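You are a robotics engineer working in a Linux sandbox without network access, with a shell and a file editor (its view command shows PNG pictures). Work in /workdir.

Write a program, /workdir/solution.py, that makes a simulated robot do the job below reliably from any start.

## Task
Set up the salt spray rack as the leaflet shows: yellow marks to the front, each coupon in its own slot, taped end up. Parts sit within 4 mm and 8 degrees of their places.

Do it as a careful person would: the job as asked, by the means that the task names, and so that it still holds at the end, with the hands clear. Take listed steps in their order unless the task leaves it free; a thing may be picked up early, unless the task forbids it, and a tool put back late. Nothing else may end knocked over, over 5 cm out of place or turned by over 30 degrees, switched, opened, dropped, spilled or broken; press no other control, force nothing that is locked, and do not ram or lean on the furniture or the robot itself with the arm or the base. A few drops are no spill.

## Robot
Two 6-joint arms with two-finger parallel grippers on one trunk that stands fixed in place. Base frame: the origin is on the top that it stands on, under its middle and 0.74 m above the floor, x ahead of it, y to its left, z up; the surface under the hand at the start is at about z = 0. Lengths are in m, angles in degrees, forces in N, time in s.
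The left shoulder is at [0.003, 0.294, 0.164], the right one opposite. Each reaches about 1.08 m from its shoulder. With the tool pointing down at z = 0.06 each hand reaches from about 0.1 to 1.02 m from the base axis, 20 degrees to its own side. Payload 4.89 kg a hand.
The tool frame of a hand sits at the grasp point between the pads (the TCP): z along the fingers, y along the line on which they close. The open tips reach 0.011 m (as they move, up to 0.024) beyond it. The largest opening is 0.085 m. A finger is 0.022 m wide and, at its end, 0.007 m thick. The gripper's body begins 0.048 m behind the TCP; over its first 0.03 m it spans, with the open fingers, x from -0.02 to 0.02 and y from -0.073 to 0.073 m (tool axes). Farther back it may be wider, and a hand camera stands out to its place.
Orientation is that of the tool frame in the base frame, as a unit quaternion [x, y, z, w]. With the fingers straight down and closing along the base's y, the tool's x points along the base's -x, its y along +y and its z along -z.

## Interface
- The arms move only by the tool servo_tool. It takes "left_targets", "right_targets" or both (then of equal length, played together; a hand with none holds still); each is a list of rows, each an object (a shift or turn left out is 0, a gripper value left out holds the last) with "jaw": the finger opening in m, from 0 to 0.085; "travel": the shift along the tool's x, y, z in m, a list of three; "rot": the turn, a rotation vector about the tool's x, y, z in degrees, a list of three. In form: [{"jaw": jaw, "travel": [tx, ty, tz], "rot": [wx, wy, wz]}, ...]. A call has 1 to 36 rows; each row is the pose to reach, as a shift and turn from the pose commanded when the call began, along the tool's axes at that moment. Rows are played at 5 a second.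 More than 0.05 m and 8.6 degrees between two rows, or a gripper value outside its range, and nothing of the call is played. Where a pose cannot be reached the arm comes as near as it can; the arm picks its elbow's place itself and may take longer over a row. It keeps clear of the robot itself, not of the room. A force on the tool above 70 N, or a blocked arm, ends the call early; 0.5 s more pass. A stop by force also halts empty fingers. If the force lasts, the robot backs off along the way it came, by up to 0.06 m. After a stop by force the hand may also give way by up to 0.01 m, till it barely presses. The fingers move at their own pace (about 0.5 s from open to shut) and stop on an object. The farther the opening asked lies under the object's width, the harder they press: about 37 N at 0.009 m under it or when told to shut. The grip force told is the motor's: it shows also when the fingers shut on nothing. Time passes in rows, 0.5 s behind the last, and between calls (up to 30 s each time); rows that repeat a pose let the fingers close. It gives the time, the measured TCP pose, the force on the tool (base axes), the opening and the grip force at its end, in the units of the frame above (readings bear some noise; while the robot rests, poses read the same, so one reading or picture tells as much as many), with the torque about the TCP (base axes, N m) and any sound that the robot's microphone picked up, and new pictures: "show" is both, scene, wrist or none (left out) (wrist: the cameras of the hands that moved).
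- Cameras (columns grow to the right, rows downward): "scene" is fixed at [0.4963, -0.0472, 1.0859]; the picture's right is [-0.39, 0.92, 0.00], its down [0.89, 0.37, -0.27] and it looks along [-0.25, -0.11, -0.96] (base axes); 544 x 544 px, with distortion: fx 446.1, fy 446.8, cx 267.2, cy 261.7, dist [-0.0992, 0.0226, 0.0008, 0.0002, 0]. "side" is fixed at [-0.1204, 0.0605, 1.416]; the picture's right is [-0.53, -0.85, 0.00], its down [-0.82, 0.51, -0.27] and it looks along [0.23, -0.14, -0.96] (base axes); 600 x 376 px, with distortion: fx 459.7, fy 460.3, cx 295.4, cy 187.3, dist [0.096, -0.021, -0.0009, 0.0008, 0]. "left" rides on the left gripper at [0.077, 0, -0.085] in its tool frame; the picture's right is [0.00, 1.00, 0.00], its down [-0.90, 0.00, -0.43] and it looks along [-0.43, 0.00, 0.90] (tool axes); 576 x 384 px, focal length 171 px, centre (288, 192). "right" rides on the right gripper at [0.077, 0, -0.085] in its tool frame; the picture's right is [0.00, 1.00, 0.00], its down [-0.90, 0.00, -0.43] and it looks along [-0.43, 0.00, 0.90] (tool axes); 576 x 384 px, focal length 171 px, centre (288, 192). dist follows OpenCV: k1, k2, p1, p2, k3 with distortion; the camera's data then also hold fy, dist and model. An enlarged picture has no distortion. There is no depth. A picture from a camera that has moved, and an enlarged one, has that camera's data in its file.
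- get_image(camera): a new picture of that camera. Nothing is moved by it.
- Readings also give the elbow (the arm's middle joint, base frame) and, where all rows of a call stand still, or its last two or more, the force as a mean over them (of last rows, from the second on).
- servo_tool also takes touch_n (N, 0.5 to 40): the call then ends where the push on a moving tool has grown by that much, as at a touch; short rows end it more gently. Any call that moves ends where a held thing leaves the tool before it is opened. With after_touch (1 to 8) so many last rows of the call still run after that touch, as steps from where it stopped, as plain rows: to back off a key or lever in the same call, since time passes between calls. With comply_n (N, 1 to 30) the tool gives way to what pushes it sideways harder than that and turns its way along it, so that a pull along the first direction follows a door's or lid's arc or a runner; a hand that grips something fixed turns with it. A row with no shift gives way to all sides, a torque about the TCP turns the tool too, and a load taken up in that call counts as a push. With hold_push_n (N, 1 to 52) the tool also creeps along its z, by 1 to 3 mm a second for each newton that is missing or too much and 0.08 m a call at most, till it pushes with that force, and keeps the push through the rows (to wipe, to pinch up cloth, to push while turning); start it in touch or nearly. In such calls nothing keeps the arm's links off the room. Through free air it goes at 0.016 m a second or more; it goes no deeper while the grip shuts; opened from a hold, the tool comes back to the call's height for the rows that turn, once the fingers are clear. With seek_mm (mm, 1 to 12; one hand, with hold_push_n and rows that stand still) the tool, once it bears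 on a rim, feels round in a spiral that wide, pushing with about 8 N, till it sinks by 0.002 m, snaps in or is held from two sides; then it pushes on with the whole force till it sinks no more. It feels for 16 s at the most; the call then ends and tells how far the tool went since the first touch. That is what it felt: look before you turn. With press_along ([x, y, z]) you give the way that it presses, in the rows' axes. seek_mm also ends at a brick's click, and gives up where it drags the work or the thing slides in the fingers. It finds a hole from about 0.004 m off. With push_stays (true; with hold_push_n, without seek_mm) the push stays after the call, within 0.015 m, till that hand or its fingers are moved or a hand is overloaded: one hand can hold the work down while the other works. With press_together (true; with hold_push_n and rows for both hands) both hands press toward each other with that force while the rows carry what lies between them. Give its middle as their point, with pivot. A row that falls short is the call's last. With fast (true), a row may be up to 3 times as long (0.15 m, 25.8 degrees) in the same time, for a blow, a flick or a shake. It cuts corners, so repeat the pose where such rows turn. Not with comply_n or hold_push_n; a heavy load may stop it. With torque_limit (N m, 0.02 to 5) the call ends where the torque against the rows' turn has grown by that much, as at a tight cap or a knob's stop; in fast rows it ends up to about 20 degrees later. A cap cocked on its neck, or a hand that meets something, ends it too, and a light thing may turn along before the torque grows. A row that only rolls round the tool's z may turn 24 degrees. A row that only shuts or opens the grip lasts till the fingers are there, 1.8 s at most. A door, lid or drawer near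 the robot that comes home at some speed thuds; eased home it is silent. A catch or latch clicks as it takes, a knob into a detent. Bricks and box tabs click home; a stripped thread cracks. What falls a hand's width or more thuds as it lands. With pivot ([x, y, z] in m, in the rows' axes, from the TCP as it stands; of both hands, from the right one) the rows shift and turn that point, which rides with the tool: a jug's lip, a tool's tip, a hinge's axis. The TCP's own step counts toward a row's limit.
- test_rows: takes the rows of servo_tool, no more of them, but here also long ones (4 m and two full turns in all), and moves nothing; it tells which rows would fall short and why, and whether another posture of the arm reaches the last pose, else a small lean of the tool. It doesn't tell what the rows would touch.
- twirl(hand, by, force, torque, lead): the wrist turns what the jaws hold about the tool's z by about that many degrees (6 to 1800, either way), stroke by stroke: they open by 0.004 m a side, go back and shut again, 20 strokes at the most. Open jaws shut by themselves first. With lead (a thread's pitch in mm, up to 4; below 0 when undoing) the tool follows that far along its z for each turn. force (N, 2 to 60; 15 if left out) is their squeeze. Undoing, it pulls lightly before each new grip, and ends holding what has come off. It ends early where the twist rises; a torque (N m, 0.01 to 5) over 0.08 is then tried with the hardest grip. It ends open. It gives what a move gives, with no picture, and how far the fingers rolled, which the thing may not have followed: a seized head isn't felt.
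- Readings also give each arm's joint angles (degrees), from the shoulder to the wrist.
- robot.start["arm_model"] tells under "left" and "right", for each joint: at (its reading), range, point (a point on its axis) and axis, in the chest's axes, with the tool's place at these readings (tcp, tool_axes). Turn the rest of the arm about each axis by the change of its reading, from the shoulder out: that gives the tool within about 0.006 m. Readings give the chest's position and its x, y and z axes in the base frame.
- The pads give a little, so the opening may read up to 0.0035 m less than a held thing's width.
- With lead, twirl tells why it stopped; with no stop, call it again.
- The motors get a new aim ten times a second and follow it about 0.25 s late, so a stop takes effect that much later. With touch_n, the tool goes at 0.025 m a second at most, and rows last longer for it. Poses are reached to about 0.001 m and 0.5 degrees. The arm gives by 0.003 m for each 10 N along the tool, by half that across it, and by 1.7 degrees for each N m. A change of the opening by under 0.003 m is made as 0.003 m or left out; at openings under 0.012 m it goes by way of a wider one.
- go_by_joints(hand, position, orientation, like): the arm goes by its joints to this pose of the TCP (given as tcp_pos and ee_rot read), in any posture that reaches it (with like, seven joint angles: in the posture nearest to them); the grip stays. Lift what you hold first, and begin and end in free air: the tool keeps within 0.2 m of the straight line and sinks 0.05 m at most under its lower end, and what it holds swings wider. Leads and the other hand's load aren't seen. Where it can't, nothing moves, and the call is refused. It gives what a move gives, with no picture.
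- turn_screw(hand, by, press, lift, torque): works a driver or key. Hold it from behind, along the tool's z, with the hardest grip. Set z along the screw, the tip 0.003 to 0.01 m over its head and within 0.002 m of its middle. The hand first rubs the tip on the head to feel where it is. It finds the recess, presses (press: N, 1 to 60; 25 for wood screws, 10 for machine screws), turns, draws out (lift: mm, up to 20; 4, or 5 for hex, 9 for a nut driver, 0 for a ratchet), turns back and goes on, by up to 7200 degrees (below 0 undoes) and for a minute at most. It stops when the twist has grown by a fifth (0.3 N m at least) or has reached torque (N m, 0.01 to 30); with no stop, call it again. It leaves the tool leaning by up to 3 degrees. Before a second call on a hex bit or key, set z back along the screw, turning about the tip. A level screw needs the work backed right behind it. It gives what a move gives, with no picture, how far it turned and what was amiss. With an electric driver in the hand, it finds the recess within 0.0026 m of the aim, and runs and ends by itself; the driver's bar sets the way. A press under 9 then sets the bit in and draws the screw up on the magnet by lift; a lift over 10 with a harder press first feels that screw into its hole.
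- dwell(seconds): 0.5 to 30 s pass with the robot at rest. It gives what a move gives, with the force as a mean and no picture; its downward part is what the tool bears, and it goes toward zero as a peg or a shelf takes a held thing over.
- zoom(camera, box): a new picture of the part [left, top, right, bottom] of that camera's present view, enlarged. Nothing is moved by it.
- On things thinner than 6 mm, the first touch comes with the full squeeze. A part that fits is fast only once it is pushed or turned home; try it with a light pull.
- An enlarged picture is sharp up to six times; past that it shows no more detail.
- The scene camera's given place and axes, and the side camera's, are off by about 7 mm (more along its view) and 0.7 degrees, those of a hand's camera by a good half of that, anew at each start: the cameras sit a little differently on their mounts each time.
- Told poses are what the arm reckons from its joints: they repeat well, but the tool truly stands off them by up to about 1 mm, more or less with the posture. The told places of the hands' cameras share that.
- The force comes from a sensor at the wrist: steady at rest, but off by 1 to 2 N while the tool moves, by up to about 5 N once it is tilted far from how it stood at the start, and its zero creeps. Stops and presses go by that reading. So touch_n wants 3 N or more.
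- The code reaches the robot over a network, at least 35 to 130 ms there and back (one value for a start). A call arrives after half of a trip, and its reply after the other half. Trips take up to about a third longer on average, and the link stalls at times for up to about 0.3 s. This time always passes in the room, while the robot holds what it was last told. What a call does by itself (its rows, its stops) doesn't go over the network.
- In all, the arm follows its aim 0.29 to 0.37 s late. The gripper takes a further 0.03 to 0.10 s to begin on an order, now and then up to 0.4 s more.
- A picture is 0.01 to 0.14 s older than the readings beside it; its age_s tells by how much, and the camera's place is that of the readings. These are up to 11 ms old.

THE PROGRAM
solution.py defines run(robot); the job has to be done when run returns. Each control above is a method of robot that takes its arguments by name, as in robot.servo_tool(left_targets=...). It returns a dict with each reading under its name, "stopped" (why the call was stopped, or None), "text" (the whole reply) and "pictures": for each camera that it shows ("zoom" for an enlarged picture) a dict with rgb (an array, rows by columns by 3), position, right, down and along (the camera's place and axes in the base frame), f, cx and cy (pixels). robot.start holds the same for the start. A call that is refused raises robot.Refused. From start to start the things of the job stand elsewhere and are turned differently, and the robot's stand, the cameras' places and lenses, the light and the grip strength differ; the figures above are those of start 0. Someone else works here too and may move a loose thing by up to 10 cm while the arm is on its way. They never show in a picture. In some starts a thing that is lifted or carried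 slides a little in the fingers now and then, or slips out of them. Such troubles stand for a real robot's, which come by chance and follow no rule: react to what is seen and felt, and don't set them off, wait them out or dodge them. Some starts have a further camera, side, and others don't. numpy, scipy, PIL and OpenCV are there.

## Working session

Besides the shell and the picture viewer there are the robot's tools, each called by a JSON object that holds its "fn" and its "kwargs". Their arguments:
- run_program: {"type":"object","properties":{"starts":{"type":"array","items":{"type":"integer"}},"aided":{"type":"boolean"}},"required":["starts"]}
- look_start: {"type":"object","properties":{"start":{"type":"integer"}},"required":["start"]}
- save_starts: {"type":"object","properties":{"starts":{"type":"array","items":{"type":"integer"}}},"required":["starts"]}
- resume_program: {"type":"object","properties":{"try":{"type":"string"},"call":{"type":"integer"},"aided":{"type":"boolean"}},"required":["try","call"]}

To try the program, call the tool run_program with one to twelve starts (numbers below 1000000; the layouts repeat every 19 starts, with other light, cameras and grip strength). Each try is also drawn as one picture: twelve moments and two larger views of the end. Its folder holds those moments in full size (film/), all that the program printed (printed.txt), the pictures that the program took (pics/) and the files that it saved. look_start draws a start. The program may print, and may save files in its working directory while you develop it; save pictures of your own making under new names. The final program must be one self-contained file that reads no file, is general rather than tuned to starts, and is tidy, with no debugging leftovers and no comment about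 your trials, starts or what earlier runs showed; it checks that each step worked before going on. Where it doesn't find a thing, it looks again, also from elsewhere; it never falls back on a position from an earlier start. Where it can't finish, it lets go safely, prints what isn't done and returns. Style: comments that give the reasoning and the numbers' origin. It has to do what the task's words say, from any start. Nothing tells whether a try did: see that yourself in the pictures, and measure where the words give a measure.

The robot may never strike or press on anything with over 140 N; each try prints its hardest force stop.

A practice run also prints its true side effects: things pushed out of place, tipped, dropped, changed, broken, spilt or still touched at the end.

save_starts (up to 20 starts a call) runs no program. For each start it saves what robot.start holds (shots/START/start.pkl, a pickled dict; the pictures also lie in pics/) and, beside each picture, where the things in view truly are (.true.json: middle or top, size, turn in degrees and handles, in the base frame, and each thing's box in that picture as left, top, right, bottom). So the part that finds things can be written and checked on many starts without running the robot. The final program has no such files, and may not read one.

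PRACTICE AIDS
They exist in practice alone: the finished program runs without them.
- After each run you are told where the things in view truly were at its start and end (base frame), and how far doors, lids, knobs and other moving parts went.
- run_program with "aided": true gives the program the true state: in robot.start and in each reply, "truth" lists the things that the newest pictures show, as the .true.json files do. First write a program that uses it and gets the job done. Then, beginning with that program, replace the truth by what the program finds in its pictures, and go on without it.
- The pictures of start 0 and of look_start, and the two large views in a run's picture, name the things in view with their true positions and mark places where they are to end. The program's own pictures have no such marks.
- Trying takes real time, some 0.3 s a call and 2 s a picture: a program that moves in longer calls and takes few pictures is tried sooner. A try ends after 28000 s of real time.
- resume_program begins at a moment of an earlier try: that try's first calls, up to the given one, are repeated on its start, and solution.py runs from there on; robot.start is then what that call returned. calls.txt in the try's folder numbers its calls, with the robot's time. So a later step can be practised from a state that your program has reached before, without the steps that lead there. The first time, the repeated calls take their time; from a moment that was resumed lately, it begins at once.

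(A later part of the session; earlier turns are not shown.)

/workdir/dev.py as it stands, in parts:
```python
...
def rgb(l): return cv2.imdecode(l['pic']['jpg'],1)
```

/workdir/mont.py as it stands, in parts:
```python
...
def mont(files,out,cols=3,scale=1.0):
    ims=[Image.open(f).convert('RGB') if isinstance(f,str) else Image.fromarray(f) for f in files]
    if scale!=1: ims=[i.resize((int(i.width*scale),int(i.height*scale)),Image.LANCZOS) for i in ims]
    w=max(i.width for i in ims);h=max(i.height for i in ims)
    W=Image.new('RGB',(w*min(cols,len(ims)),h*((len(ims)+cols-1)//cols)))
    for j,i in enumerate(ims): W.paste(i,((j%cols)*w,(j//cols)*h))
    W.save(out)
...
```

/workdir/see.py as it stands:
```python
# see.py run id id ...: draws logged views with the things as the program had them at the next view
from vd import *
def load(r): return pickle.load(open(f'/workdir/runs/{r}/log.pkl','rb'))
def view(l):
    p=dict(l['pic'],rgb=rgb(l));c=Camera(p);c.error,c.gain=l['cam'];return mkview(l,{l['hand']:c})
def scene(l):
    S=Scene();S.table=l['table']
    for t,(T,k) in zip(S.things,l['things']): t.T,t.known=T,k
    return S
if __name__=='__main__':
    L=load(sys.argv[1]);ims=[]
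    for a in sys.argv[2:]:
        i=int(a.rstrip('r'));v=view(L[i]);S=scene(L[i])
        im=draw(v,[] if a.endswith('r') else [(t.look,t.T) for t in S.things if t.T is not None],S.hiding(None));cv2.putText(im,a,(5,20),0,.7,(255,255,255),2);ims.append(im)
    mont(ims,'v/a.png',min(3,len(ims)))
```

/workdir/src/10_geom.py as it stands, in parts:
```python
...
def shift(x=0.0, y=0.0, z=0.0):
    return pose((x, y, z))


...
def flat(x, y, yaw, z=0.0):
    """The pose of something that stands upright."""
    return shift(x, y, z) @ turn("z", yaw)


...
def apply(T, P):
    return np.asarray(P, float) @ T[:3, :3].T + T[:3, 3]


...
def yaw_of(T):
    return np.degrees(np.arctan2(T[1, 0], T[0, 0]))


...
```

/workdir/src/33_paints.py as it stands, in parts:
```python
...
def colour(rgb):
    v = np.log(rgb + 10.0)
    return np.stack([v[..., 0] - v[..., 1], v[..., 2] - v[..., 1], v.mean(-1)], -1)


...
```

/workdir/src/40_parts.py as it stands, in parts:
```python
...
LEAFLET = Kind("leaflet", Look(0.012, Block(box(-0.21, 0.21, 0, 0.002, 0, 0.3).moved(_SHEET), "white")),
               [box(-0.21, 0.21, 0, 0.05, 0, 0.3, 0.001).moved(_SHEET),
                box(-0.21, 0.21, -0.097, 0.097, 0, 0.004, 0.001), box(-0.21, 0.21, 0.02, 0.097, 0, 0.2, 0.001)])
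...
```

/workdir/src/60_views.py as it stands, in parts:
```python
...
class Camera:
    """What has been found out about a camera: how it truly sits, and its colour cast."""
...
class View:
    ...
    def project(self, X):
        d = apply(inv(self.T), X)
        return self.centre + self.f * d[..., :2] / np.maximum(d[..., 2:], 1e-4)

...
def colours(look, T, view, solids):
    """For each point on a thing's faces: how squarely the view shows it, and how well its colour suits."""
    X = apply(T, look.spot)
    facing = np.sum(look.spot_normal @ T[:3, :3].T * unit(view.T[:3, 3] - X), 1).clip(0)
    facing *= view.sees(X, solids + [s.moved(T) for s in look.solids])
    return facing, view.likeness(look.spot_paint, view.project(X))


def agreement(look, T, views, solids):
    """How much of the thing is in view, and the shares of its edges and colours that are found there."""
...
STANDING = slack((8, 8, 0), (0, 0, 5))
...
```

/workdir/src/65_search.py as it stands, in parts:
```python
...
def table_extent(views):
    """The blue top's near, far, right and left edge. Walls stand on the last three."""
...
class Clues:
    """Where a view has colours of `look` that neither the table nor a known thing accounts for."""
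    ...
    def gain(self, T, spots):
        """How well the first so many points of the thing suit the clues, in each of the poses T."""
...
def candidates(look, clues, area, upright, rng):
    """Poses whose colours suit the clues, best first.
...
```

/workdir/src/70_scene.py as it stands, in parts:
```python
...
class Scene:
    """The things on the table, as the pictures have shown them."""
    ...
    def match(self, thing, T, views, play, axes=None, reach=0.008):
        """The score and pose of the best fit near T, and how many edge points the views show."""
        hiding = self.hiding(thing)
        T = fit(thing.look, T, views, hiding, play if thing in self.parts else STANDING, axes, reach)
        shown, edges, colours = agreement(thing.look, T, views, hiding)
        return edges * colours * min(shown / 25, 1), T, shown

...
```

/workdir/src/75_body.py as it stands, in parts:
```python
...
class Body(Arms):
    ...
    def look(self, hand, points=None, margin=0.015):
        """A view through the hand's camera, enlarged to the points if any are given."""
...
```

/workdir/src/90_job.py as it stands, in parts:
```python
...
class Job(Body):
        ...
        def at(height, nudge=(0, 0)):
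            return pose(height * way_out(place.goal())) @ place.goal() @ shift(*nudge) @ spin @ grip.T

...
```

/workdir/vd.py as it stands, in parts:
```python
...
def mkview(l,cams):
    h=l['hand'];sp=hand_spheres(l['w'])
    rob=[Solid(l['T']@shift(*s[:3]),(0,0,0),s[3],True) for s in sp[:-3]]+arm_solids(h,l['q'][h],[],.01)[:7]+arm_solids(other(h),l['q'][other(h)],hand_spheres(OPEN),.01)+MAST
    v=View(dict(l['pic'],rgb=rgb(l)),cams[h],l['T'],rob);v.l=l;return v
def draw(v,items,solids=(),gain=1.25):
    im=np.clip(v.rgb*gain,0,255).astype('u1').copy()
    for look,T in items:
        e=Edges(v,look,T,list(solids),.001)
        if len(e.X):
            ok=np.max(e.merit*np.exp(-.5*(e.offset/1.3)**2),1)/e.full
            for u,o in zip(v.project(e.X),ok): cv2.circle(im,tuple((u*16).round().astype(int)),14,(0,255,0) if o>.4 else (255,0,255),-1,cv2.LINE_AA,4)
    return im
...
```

View /workdir/v/a.png

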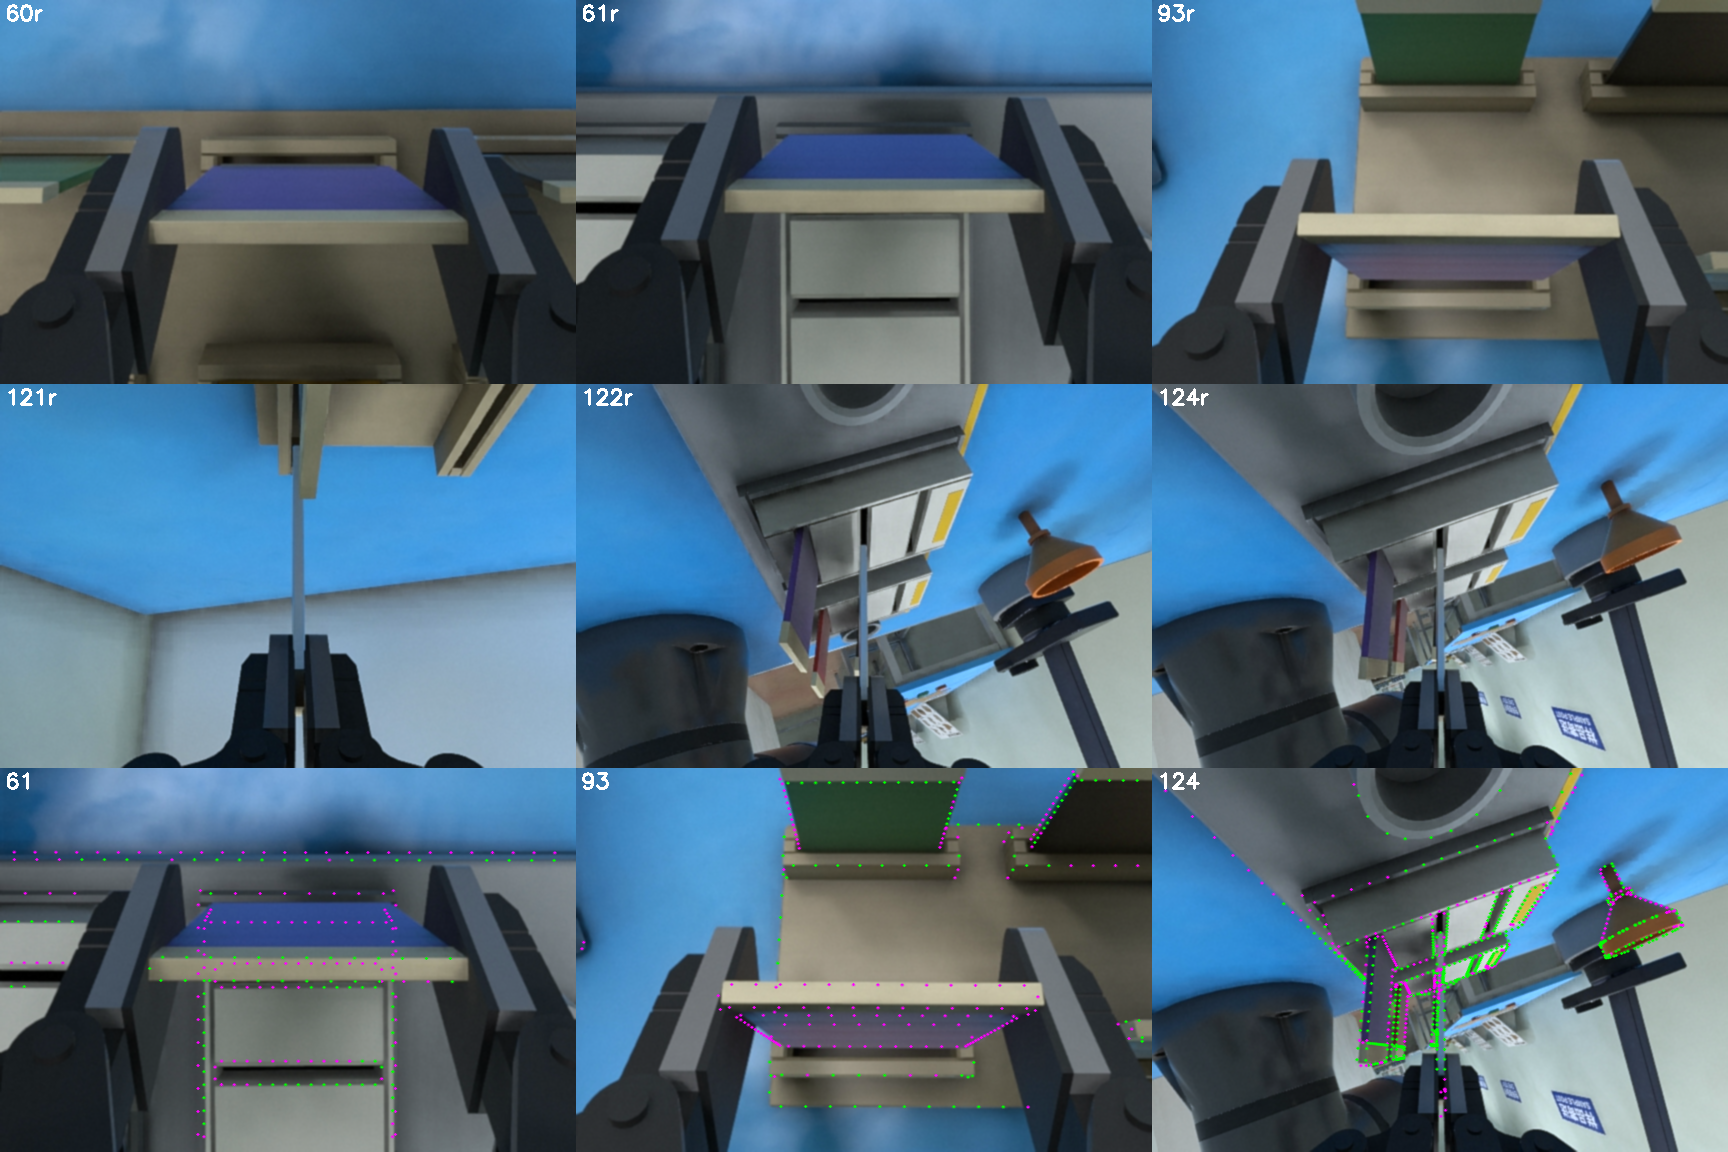

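```bash
cd /workdir && grep -v "refit -> .* ok" runs/016_start17/log.txt | cut -c1-170 | sed -n '200,228p'; echo; grep -v "refit -> .* ok" runs/016_start2/log.txt | sed 's/\[0, 1, 2, 3[0-9, ]*\]/[..]/' | cut -c1-170 | head -120
```

```text
1061.3  search stand call 650
1072.2   find -> stand True 0.53 [167, 168, 169] [398, 489, 10] tilt 0 yaw 67 ERR [ 0.5  0.7 -0.1] true tilt 0 yaw -113 
1072.2   inspect stand
1083.3    find -> stand True 0.47 [170, 171, 172] [398, 488, 10] tilt 0 yaw 67 ERR [ 0.5  0.4 -0.1] true tilt 0 yaw -113 
1083.3   inspect -> True [398, 488, 10] tilt 0 yaw 67 ERR [ 0.5  0.4 -0.1] true tilt 0 yaw -113 
1083.3  search -> True [398, 488, 10] tilt 0 yaw 67 ERR [ 0.5  0.4 -0.1] true tilt 0 yaw -113 [3s]
1083.3  search comb call 663
1109.7   find -> comb True 0.55 [173, 174, 175] [214, 250, 31] tilt 1 yaw 5 ERR [ 0.3 -0.1 -0.4] true tilt 0 yaw 5 
1109.7   inspect comb
1126.6    find -> comb True 0.47 [176, 177, 178] [214, 250, 31] tilt 0 yaw 5 ERR [ 0.2  0.2 -0.4] true tilt 0 yaw 5 
1126.6    judge True [-0.9  0.7 -0.5] 0.2
1126.6   inspect -> True [215, 249, 31] tilt 0 yaw 5 ERR [ 1.1 -0.6  0.1] true tilt 0 yaw 5 [2s]
1126.6  search -> True [215, 249, 31] tilt 0 yaw 5 ERR [ 1.1 -0.6  0.1] true tilt 0 yaw 5 [6s]
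1126.6  search nickel call 682
1147.0   find -> nickel True 0.57 [179, 180, 181] [380, 359, 41] tilt 122 yaw 67 ERR [ 0.4 -0.2 -0.1] true tilt 123 yaw 67 
1147.0   inspect nickel
1166.3    find -> nickel True 0.48 [182, 183, 184] [380, 359, 41] tilt 123 yaw 67 ERR [ 0.3 -0.1 -0.2] true tilt 123 yaw 67 
1166.3   inspect -> True [380, 359, 41] tilt 123 yaw 67 ERR [ 0.3 -0.  -0.2] true tilt 123 yaw 67 [3s]
1166.3  search -> True [380, 359, 41] tilt 123 yaw 67 ERR [ 0.3 -0.  -0.2] true tilt 123 yaw 67 [6s]
1166.3  detour -> nickel None 
1166.3  TROUBLE there is no nickel that can be taken
1166.3  recover call 697
1173.5  search nickel call 699
1185.8   find -> nickel True 0.52 [185, 186, 187] [381, 359, 41] tilt 123 yaw 67 ERR [ 0.6 -0.1  0.3] true tilt 123 yaw 67 [2s]
1185.8   inspect nickel
1202.5    find -> nickel True 0.55 [188, 189, 190] [381, 359, 41] tilt 123 yaw 67 ERR [ 0.5 -0.2 -0.2] true tilt 123 yaw 67 
1202.5   inspect -> True [381, 359, 41] tilt 123 yaw 67 ERR [ 0.5 -0.2 -0.2] true tilt 123 yaw 67 [3s]
1202.5  search -> True [381, 359, 41] tilt 123 yaw 67 ERR [ 0.5 -0.2 -0.2] true tilt 123 yaw 67 [6s]
1202.5  detour -> nickel None 

   0.0  survey 
  17.0   find -> stand False 0.02 [..]  
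  72.1   find -> stand True 0.18 [..] [148, 213, 10] tilt 0 yaw -90 
  72.1   find -> leaflet False 0.12 [..]  
  72.1   find -> base True 0.30 [..] [318, 10, 17] tilt 0 yaw -101 ERR [3.4 6.4 0. ] true tilt 0 yaw -101 
  72.1   find -> rest True 0.18 [..] [362, -304, 17] tilt 0 yaw 89 
  72.1   find -> comb True 0.16 [..] [518, 218, 13] tilt 0 yaw 61 ERR [409.9 310.4   0.2] true tilt 0 yaw -47 [2s]
  72.1   find -> comb True 0.15 [..] [518, 96, 13] tilt 0 yaw -107 ERR [409.8 187.5   0.2] true tilt 0 yaw -47 [2s]
  72.1   find -> funnel True 0.57 [..] [458, -408, 36] tilt 0 yaw 0 ERR [ 1.6 -0.   0. ] true tilt 0 yaw 35 
  72.1   find -> funnel True 0.43 [..] [254, -285, 36] tilt 0 yaw 0 ERR [ 1.6 -0.3 -0. ] true tilt 0 yaw 166 
  72.1   find -> collector True 0.48 [..] [316, -483, 37] tilt 0 yaw 0 ERR [ 1.2 -0.9 -0.8] true tilt 0 yaw -43 
  72.1   find -> collector True 0.40 [..] [525, -262, 37] tilt 0 yaw 0 ERR [ 1.8 -0.5 -0.8] true tilt 0 yaw 70 
  72.1   TROUBLE the leaflet or the base is not in view
  72.1  recover call 45
  94.2  survey 
 123.3   find -> stand True 0.28 [18, 19, 20, 21, 22, 23, 24, 25, 26, 27] [143, 208, 10] tilt 0 yaw -90 
 168.1   find -> stand True 0.29 [18, 19, 20, 21, 22, 23, 24, 25, 26, 27, 28, 29, 30, 31, 32, 33, 34, 35, 36, 37, 38, 39] [142, 208, 10] tilt 0 yaw -90 ERR [ 1.  -0.2 -0.
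 168.1   find -> leaflet True 0.14 [18, 19, 20, 21, 22, 23, 24, 25, 26, 27, 28, 29, 30, 31, 32, 33, 34, 35, 36, 37, 38, 39] [660, 85, 132] tilt 0 yaw -77 
 219.4  survey -> table [-0.13, 0.695, -0.68, 0.66] left [ 1.7  3.3  0.6 -0.2 -0.2 -0.2] right [-4.8 -0.5 -1.3 -0.1 -0.  -0.5]
          leaflet True [659, 84, 132] tilt 0 yaw -75 ERR [110.    2.7  -0.6] true tilt 0 yaw -94
          base True [316, 4, 17] tilt 0 yaw -101 ERR [1.3 0.5 0. ] true tilt 0 yaw -101
          stand True [142, 208, 10] tilt 0 yaw -90 ERR [ 0.7 -0.3 -0.1] true tilt 0 yaw -90
          rest True [361, -310, 17] tilt 0 yaw 90
          comb True [520, 204, 13] tilt 0 yaw 65 ERR [412.  295.8   0.2] true tilt 0 yaw -47
          comb True [517, 83, 13] tilt 0 yaw -104 ERR [409.2 174.8   0.1] true tilt 0 yaw -47
          funnel True [458, -408, 36] tilt 0 yaw 1 ERR [1.8 0.5 0. ] true tilt 0 yaw 35
          funnel True [253, -285, 36] tilt 0 yaw -1 ERR [ 1.4 -0.1 -0. ] true tilt 0 yaw 166
          collector True [317, -483, 37] tilt 0 yaw 4 ERR [ 1.5 -0.8 -0.8] true tilt 0 yaw -43
          collector True [525, -262, 37] tilt 0 yaw -2 ERR [ 2.1 -0.2 -0.8] true tilt 0 yaw 70
          red True [175, 126, 42] tilt 0 yaw -90 ERR [ 0.3 -0.4 -0.3] true tilt 0 yaw -90
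          purple True [107, 208, 41] tilt 0 yaw -90 ERR [ 0.5 -0.3 -0.6] true tilt 0 yaw -90
          black True [108, 290, 41] tilt 0 yaw -90 ERR [ 1.  -0.4 -0.6] true tilt 0 yaw -90
          nickel True [176, 290, 42] tilt 0 yaw -90 ERR [ 0.7 -0.5 -0.2] true tilt 0 yaw -90
          brass True [175, 208, 42] tilt 0 yaw -90 ERR [ 0.4 -0.4 -0.3] true tilt 0 yaw -90
          green True [107, 126, 41] tilt 0 yaw -90 ERR [ 0.4 -0.2 -0.7] true tilt 0 yaw -90 [25s]
 219.4  pick comb left cost 1.5 g0 w58 lean 0/0  call 113
 234.0   GONE ['comb', 'comb'] [48]
 234.0   refit -> comb FAILED 0.08 [49] [517, 83, 13] tilt 0 yaw -104 ERR [409.2 174.8   0.1] true tilt 0 yaw -47 
 234.0  pick -> REPLAN 
 234.0  search comb call 118
 243.6   find -> comb True 0.20 [50, 51, 52] [327, 49, 26] tilt 11 yaw -102 ERR [219.1 141.3  12.7] true tilt 0 yaw -47 
 243.6   inspect comb
 255.8    find -> comb True 0.47 [53, 54, 55] [416, 92, 139] tilt 93 yaw 56 ERR [307.9 183.6 125.5] true tilt 0 yaw -47 
 255.8   inspect -> True [417, 91, 138] tilt 94 yaw 53 ERR [308.6 182.9 125.3] true tilt 0 yaw -47 
 255.8  search -> True [417, 91, 138] tilt 94 yaw 53 ERR [308.6 182.9 125.3] true tilt 0 yaw -47 [3s]
 255.8  search comb call 130
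 271.4   GONE ['leaflet', 'comb'] [56, 57, 58]
 271.4   find -> comb True 0.16 [56, 57, 58] [311, -36, 29] tilt 2 yaw -101 ERR [203.4  56.3  15.8] true tilt 0 yaw -47 
 271.4   inspect comb
 275.4    STOP stopped in row 6 (left hand): the force on the tool passed its limit at 90 N (the readings are from after the stop); the commanded pose is now the measured
 275.4    TROUBLE stopped in row 6 (left hand): the force on the tool passed its limit at 90 N (the readings are from after the stop); the commanded pose is now the measu
 275.4  recover call 141
 279.6  search leaflet call 143
 297.0   find -> leaflet True 0.17 [59, 60, 61] [618, -9, 132] tilt 0 yaw -100 ERR [ 14.1 -16.4  -0.6] true tilt 0 yaw -90 
 297.0   inspect leaflet
 314.9    find -> leaflet True 0.51 [62, 63, 64] [585, 8, 132] tilt 0 yaw -90 ERR [-19.4   1.   -0.6] true tilt 0 yaw -90 
 314.9   inspect -> True [585, 8, 132] tilt 0 yaw -90 ERR [-19.4   1.   -0.6] true tilt 0 yaw -90 
 314.9  search -> True [585, 8, 132] tilt 0 yaw -90 ERR [-19.4   1.   -0.6] true tilt 0 yaw -90 [3s]
 314.9  search comb call 161
 336.0   GONE ['comb'] [65, 66, 67]
 336.0   find -> comb True 0.29 [65, 66, 67] [627, 268, 79] tilt 138 yaw -95 ERR [519.1 359.8  66.2] true tilt 0 yaw -47 
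 336.0   inspect comb
 356.8    find -> comb False 0.05 [68, 69, 70]  
 356.8   inspect -> False [627, 268, 79] tilt 138 yaw -95 ERR [519.1 359.8  66.2] true tilt 0 yaw -47 
 365.5   drive -> NO ROUTE right [  0.2 -20.3  70.4  50.2  90.1 -89.8] [135.    0.   50.   50.   90.  -89.8] [4s]
 365.5   drive -> NO ROUTE right [  0.2 -20.3  70.4  50.2  90.1 -89.8] [150.    0.   50.   50.   90.  -89.8] [4s]
 365.5   drive -> NO ROUTE right [  0.2 -20.3  70.4  50.2  90.1 -89.8] [150.   15.   40.   55.   90.  -89.8] [4s]
 421.1   find -> comb True 0.60 [71, 72, 73, 74, 75, 76, 77, 78, 79, 80, 81, 82] [109, -92, 13] tilt 1 yaw -47 ERR [ 1.5  0.3 -0. ] true tilt 0 yaw -47 [5s]
 421.1   inspect comb
 444.1    find -> comb True 0.71 [83, 84, 85] [109, -92, 13] tilt 0 yaw -47 ERR [1.2 0.5 0.1] true tilt 0 yaw -47 
 444.1   inspect -> True [109, -92, 13] tilt 0 yaw -47 ERR [1.2 0.5 0.1] true tilt 0 yaw -47 
 444.1  search -> True [109, -92, 13] tilt 0 yaw -47 ERR [1.2 0.5 0.1] true tilt 0 yaw -47 [23s]
 444.1  search comb call 215
 460.1   find -> comb True 0.68 [86, 87, 88] [496, 156, 47] tilt 111 yaw 48 ERR [387.5 248.4  33.6] true tilt 0 yaw -47 
 460.1   inspect comb
 470.2    find -> comb False 0.07 [89, 90, 91]  
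 470.2   inspect -> False [496, 156, 47] tilt 111 yaw 48 ERR [387.5 248.4  33.6] true tilt 0 yaw -47 
 512.7   find -> comb True 0.59 [92, 93, 94, 95, 96, 97, 98, 99, 100, 101, 102, 103] [132, -280, 13] tilt 1 yaw -141 ERR [ 1.5 -0.7  0.2] true tilt 0 yaw -141 [3s]
 512.7   inspect comb
 526.7    find -> comb True 0.67 [104, 105, 106] [130, -280, 13] tilt 0 yaw -141 ERR [ 0.5 -0.9 -0. ] true tilt 0 yaw -141 
 526.7   inspect -> True [130, -280, 13] tilt 0 yaw -141 ERR [ 0.5 -0.9 -0. ] true tilt 0 yaw -141 
 526.7  search -> True [130, -280, 13] tilt 0 yaw -141 ERR [ 0.5 -0.9 -0. ] true tilt 0 yaw -141 [10s]
 526.7  pick comb right cost 2.0 g2 w58 lean 15/15  call 262
 550.0   held 0.66 [110]  [ 0.3 -0.4 -0.2] [ 0.   0.  -0.1]  [0.  0.2 0.1] true tilt 0 yaw -47
 550.0  put comb  call 278
 555.3   held 0.48 [111]  [-0.1  0.4 -0. ] [-0.2 -0.  -0. ]  [ 0.2 -0.5  0.5] true tilt 0 yaw -101
 560.2   held 0.55 [113]  [ 0.   0.1 -0. ] [-0.  0.  0.]  [ 0.5 -0.3  0.1] true tilt 0 yaw -101
 566.6   insert True short by 7.1 call 290
 569.9   judge True [-0.3 -0.4  0.3] 0.2
 569.9  put -> filled 
 569.9  pick comb left cost 3.5 g18 w58 lean 15/15  call 293
 596.6   held 0.69 [118]  [-0.8  0.5  0.7] [ 0.1 -0.3 -0. ]  [ 1.5 -0.4  1.2] true tilt 0 yaw -141
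 596.6  put comb  call 309
 604.0   held 0.59 [119]  [-0.1 -0.4 -0.1] [ 0.2 -0.   0.1]  [1.1 0.2 0.6] true tilt 0 yaw -101
 608.9   held 0.64 [121]  [ 0.1  0.1 -0. ] [-0.   0.  -0.1]  [ 0.9 -0.3  1.3] true tilt 1 yaw -101
 615.4   insert True short by 7.7 call 322
 618.7   judge True [-0.4 -0.5  0.7] 0.2
 618.7  put -> filled 
 618.7  pick red left cost 0.5 g0 w50 lean 0/20  call 325
 638.3   held 0.74 [126]  [-0.5  0.4  0.7] [-0.2  0.5 -0. ]  [1.2 0.7 0. ] true tilt 0 yaw -90
 638.3  put red  call 341
 643.1   held 0.79 [127]  [-0.   0.1  0.1] [0. 0. 0.]  [ 1.5  0.4 -0.9] true tilt 20 yaw -101
 647.6   held 0.82 [129]  [ 0.1 -0.2  0.1] [0.1 0.1 0.1]  [ 0.8  0.1 -0.5] true tilt 20 yaw -101
 655.6   insert True short by 5.8 call 353
 658.5   judge True [-0.  -0.2  0.6] 0.2
 658.5  put -> filled 
 658.5  pick purple right cost 0.6 g0 w50 lean 0/20  call 356
 698.0   held 0.75 [134]  [-0.7 -0.2  1.4] [ 0.3  1.2 -0.1]  [ 1.2 -0.4 -0.3] true tilt 0 yaw -90
 698.0  put purple  call 378
 705.7   held 0.83 [135]  [0.  0.1 0.1] [ 0.1 -0.   0. ]  [ 0.1 -0.5 -0.8] true tilt 20 yaw -101
 710.4   held 0.82 [137]  [ 0.  -0.3  0.1] [ 0.1  0.1 -0.1]  [ 0.3 -0.4 -0.8] true tilt 20 yaw -101
 718.5   insert True short by 5.5 call 391
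 721.3   judge True [0.  0.5 0.1] 0.3
 721.3  put -> filled 
 721.3  pick nickel right cost 0.7 g0 w50 lean 0/20  call 394
 742.1   held 0.62 [142]  [-0.5 -0.3  1. ] [0.2 0.9 0. ]  [ 0.8  0.2 -0.5] true tilt 0 yaw -90
 742.1  put nickel  call 410
 749.4   held 0.60 [143]  [-0.1  0.4 -0.2] [-0.3 -0.1 -0.2]  [ 0.9 -0.4 -1. ] true tilt 20 yaw -101
 754.0   held 0.56 [145]  [ 0.1 -0.1  0.1] [0.1 0.2 0.1]  [ 1.1  0.1 -0.8] true tilt 20 yaw -101
 762.2   insert True short by 5.6 call 423
```

```bash
cd /workdir && export OMP_NUM_THREADS=1 && cat > see2.py <<'E'
# see2.py run scale ids...: small raw montage
from see import *
L=load(sys.argv[1]);sc=float(sys.argv[2]);ims=[]
for a in sys.argv[3:]:
    im=cv2.resize(rgb(L[int(a)]),None,fx=sc,fy=sc,interpolation=cv2.INTER_AREA).copy();cv2.putText(im,a+L[int(a)]['hand'][0],(3,14),0,.5,(255,255,0),1);ims.append(im)
mont(ims,'v/a.png',int(2.6/sc))
E
python3 see2.py 016_start2 0.6 $(seq 0 17); cat vd.py | head -40
```

```text
# vision development helpers
from dev import *
import time,sys,os
for f in sorted(glob.glob('/workdir/src/*.py')): exec(compile(open(f).read(),f,'exec'))
KINDS={k.name:k for k in (LEAFLET,BASE,STAND,REST,COMB,FUNNEL,COLLECTOR,*COUPONS)};LOOKS={n:k.look for n,k in KINDS.items()};COLOURS=[k.name for k in COUPONS]
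RUNS=['006_start%d'%i for i in (0,1,4,5,6,7,10,11,13,15,18,22)]+['005_start12','005_start3']
def kname(n):
    for k in COLOURS:
        if n.startswith(k+' '): return k
    return [k for k in ('stand','comb','collector','rest','funnel','base','leaflet') if k in n][0]
def tpose(t):
    k=kname(t['name']);c=t['centre']
    if t['tilt']>2: return None
    return flat(c[0],c[1],t['yaw'],t['foot_top_z'][0])
def mkview(l,cams):
    h=l['hand'];sp=hand_spheres(l['w'])
    rob=[Solid(l['T']@shift(*s[:3]),(0,0,0),s[3],True) for s in sp[:-3]]+arm_solids(h,l['q'][h],[],.01)[:7]+arm_solids(other(h),l['q'][other(h)],hand_spheres(OPEN),.01)+MAST
    v=View(dict(l['pic'],rgb=rgb(l)),cams[h],l['T'],rob);v.l=l;return v
def draw(v,items,solids=(),gain=1.25):
    im=np.clip(v.rgb*gain,0,255).astype('u1').copy()
    for look,T in items:
        e=Edges(v,look,T,list(solids),.001)
        if len(e.X):
            ok=np.max(e.merit*np.exp(-.5*(e.offset/1.3)**2),1)/e.full
            for u,o in zip(v.project(e.X),ok): cv2.circle(im,tuple((u*16).round().astype(int)),14,(0,255,0) if o>.4 else (255,0,255),-1,cv2.LINE_AA,4)
    return im
def whitebal(L,cams):
    for h in HANDS:
        px=np.vstack([rgb(l)[::4,::4].reshape(-1,3) for l in L if l['hand']==h and l['tag'].startswith('survey')]).astype(float)
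        c=colour(px);m=(c[:,0]<-.4)&(c[:,1]>.1)&(c[:,2]>4.1)
        cams[h].gain=TABLE_RGB/np.median(px[m],0)
class Th:
    def __init__(s,name,T): s.name=name;s.look=LOOKS[name];s.T=T
    def solids(s): return [x.moved(s.T) for x in s.look.solids]
def err(c): return np.r_[c.error[:3,3]*1e3,rotvec(c.error)].round(2)
def world0(L):
    W=[]
    for l in L:
        if not l['tag'].startswith('survey'): break
        for t in l['truth']:
```

View /workdir/v/a.png

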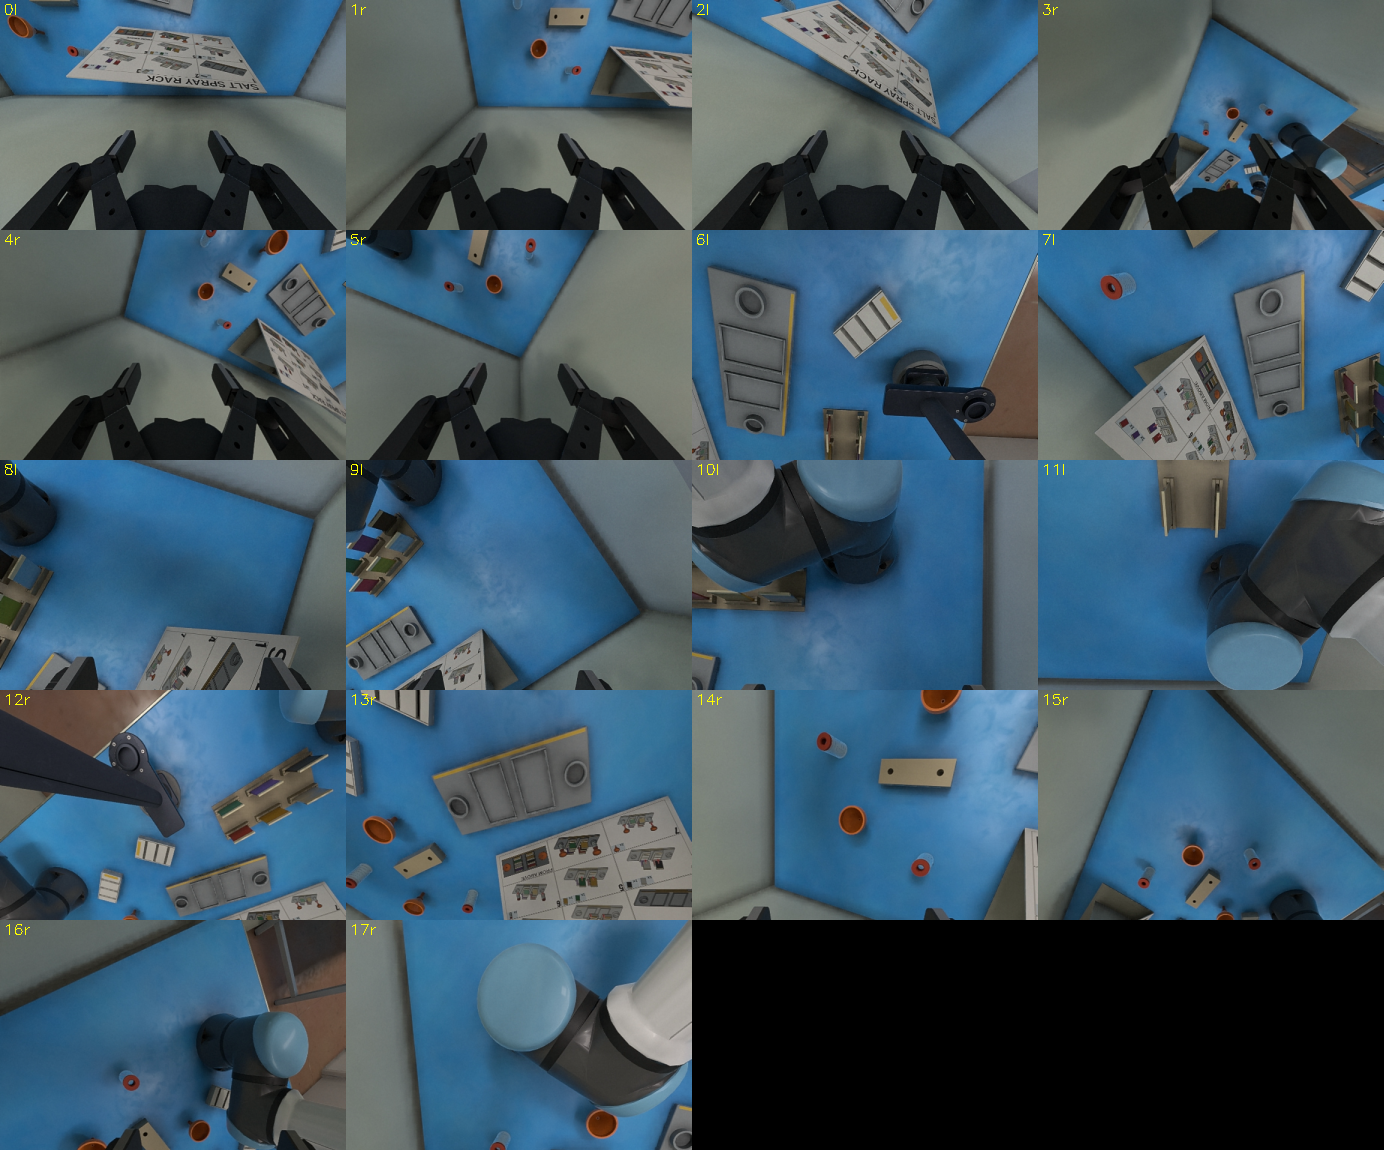

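```bash
cd /workdir && export OMP_NUM_THREADS=1 && cat > lf.py <<'E'
from see import *
def surveyviews(r):
    L=load(r);n=int(open(f'runs/{r}/log.txt').read().split('find -> leaflet')[1].split(']')[0].split(',')[-1])+1
    cams={}
    for l in L[:n]:
        p=dict(l['pic'],rgb=rgb(l));c=cams.setdefault(l['hand'],Camera(p));c.gain=l['cam'][1]
    return L,[mkview(dict(l),{l['hand']:(lambda c:(setattr(c,'gain',l['cam'][1]),c)[1])(cams[l['hand']])}) for l in L[:n]]
if __name__=='__main__':
    L,V=surveyviews('016_start2');S=Scene();S.table=table_extent(V);print(S.table)
    T=flat(.549,.081,-94)@shift(*-LEAFLET.look.centre*[1,1,0])
    for i,v in enumerate(V):
        f,s=colours(LEAFLET.look,T,v,[]);uv=v.project(apply(T,LEAFLET.look.spot));c=colour(v.at(v.rgb,uv))
        if f.sum()>3: print(i,f.sum().round(),(f@s/f.sum()).round(2),np.percentile(c[f>0],[30,50,70],axis=0).round(2).tolist(),np.round(agreement(LEAFLET.look,T,[v],[]),2))
    print(S.match(S.leaflet,T,V,STANDING,reach=.012))
    cl=[Clues(v,LEAFLET.look,[],S.table) for v in V];C=candidates(LEAFLET.look,cl,S.table,True,S.rng)
    for c in [T,*C[:8]]: print(apply(c,LEAFLET.look.centre).round(3),round(yaw_of(c)),sum(k.gain(c[None],200) for k in cl))
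    mont([draw(V[i],[(LEAFLET.look,T)]) for i in (0,2,4,7,8,13)],'v/a.png',3)
E
python3 lf.py
```

```text
[-0.13   0.69  -0.675  0.66 ]
0 31.0 0.81 [[-0.01, -0.03, 4.9], [0.0, -0.02, 5.1], [0.01, -0.02, 5.18]] [134.     0.15   0.81]
1 11.0 0.81 [[-0.1, -0.03, 4.84], [-0.1, -0.02, 5.14], [-0.09, -0.01, 5.17]] [73.4   0.11  0.81]
2 29.0 0.79 [[-0.02, -0.03, 4.84], [-0.01, -0.02, 5.06], [-0.0, -0.01, 5.19]] [134.     0.16   0.79]
4 17.0 0.84 [[-0.1, -0.03, 4.81], [-0.1, -0.02, 5.08], [-0.09, -0.02, 5.16]] [137.8    0.18   0.84]
7 28.0 0.82 [[-0.06, -0.03, 4.79], [-0.06, -0.02, 5.06], [-0.05, -0.01, 5.11]] [76.6   0.09  0.82]
8 4.0 0.81 [[-0.04, -0.02, 4.92], [-0.03, -0.02, 5.03], [-0.03, -0.02, 5.05]] [39.2   0.25  0.81]
9 7.0 0.96 [[-0.07, -0.02, 4.89], [-0.06, -0.01, 5.09], [-0.06, -0.0, 5.15]] [46.4   0.1   0.96]
12 10.0 0.91 [[-0.1, -0.03, 4.57], [-0.1, -0.02, 4.92], [-0.1, -0.01, 5.12]] [34.    0.3   0.91]
13 44.0 0.8 [[-0.08, -0.03, 4.68], [-0.08, -0.03, 5.01], [-0.07, -0.01, 5.06]] [60.    0.16  0.8 ]
(np.float64(0.16767466068355463), array([[-0.0694,  0.9976,  0.    ,  0.5724],
       [-0.9976, -0.0694,  0.    ,  0.0829],
       [ 0.    ,  0.    ,  1.    ,  0.    ],
       [ 0.    ,  0.    ,  0.    ,  1.    ]]), np.float64(827.4000000000001))
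[0.549 0.081 0.132] -94 [0.8041]
[0.596 0.072 0.132] -70 [1.0188]
[0.599 0.067 0.132] -72 [1.015]
[0.595 0.073 0.132] -70 [1.0116]
[0.597 0.072 0.132] -70 [1.0113]
[0.596 0.095 0.132] -74 [1.0098]
[0.595 0.093 0.132] -74 [1.0098]
[0.597 0.073 0.132] -71 [1.009]
[0.596 0.07  0.132] -70 [1.0066]
```

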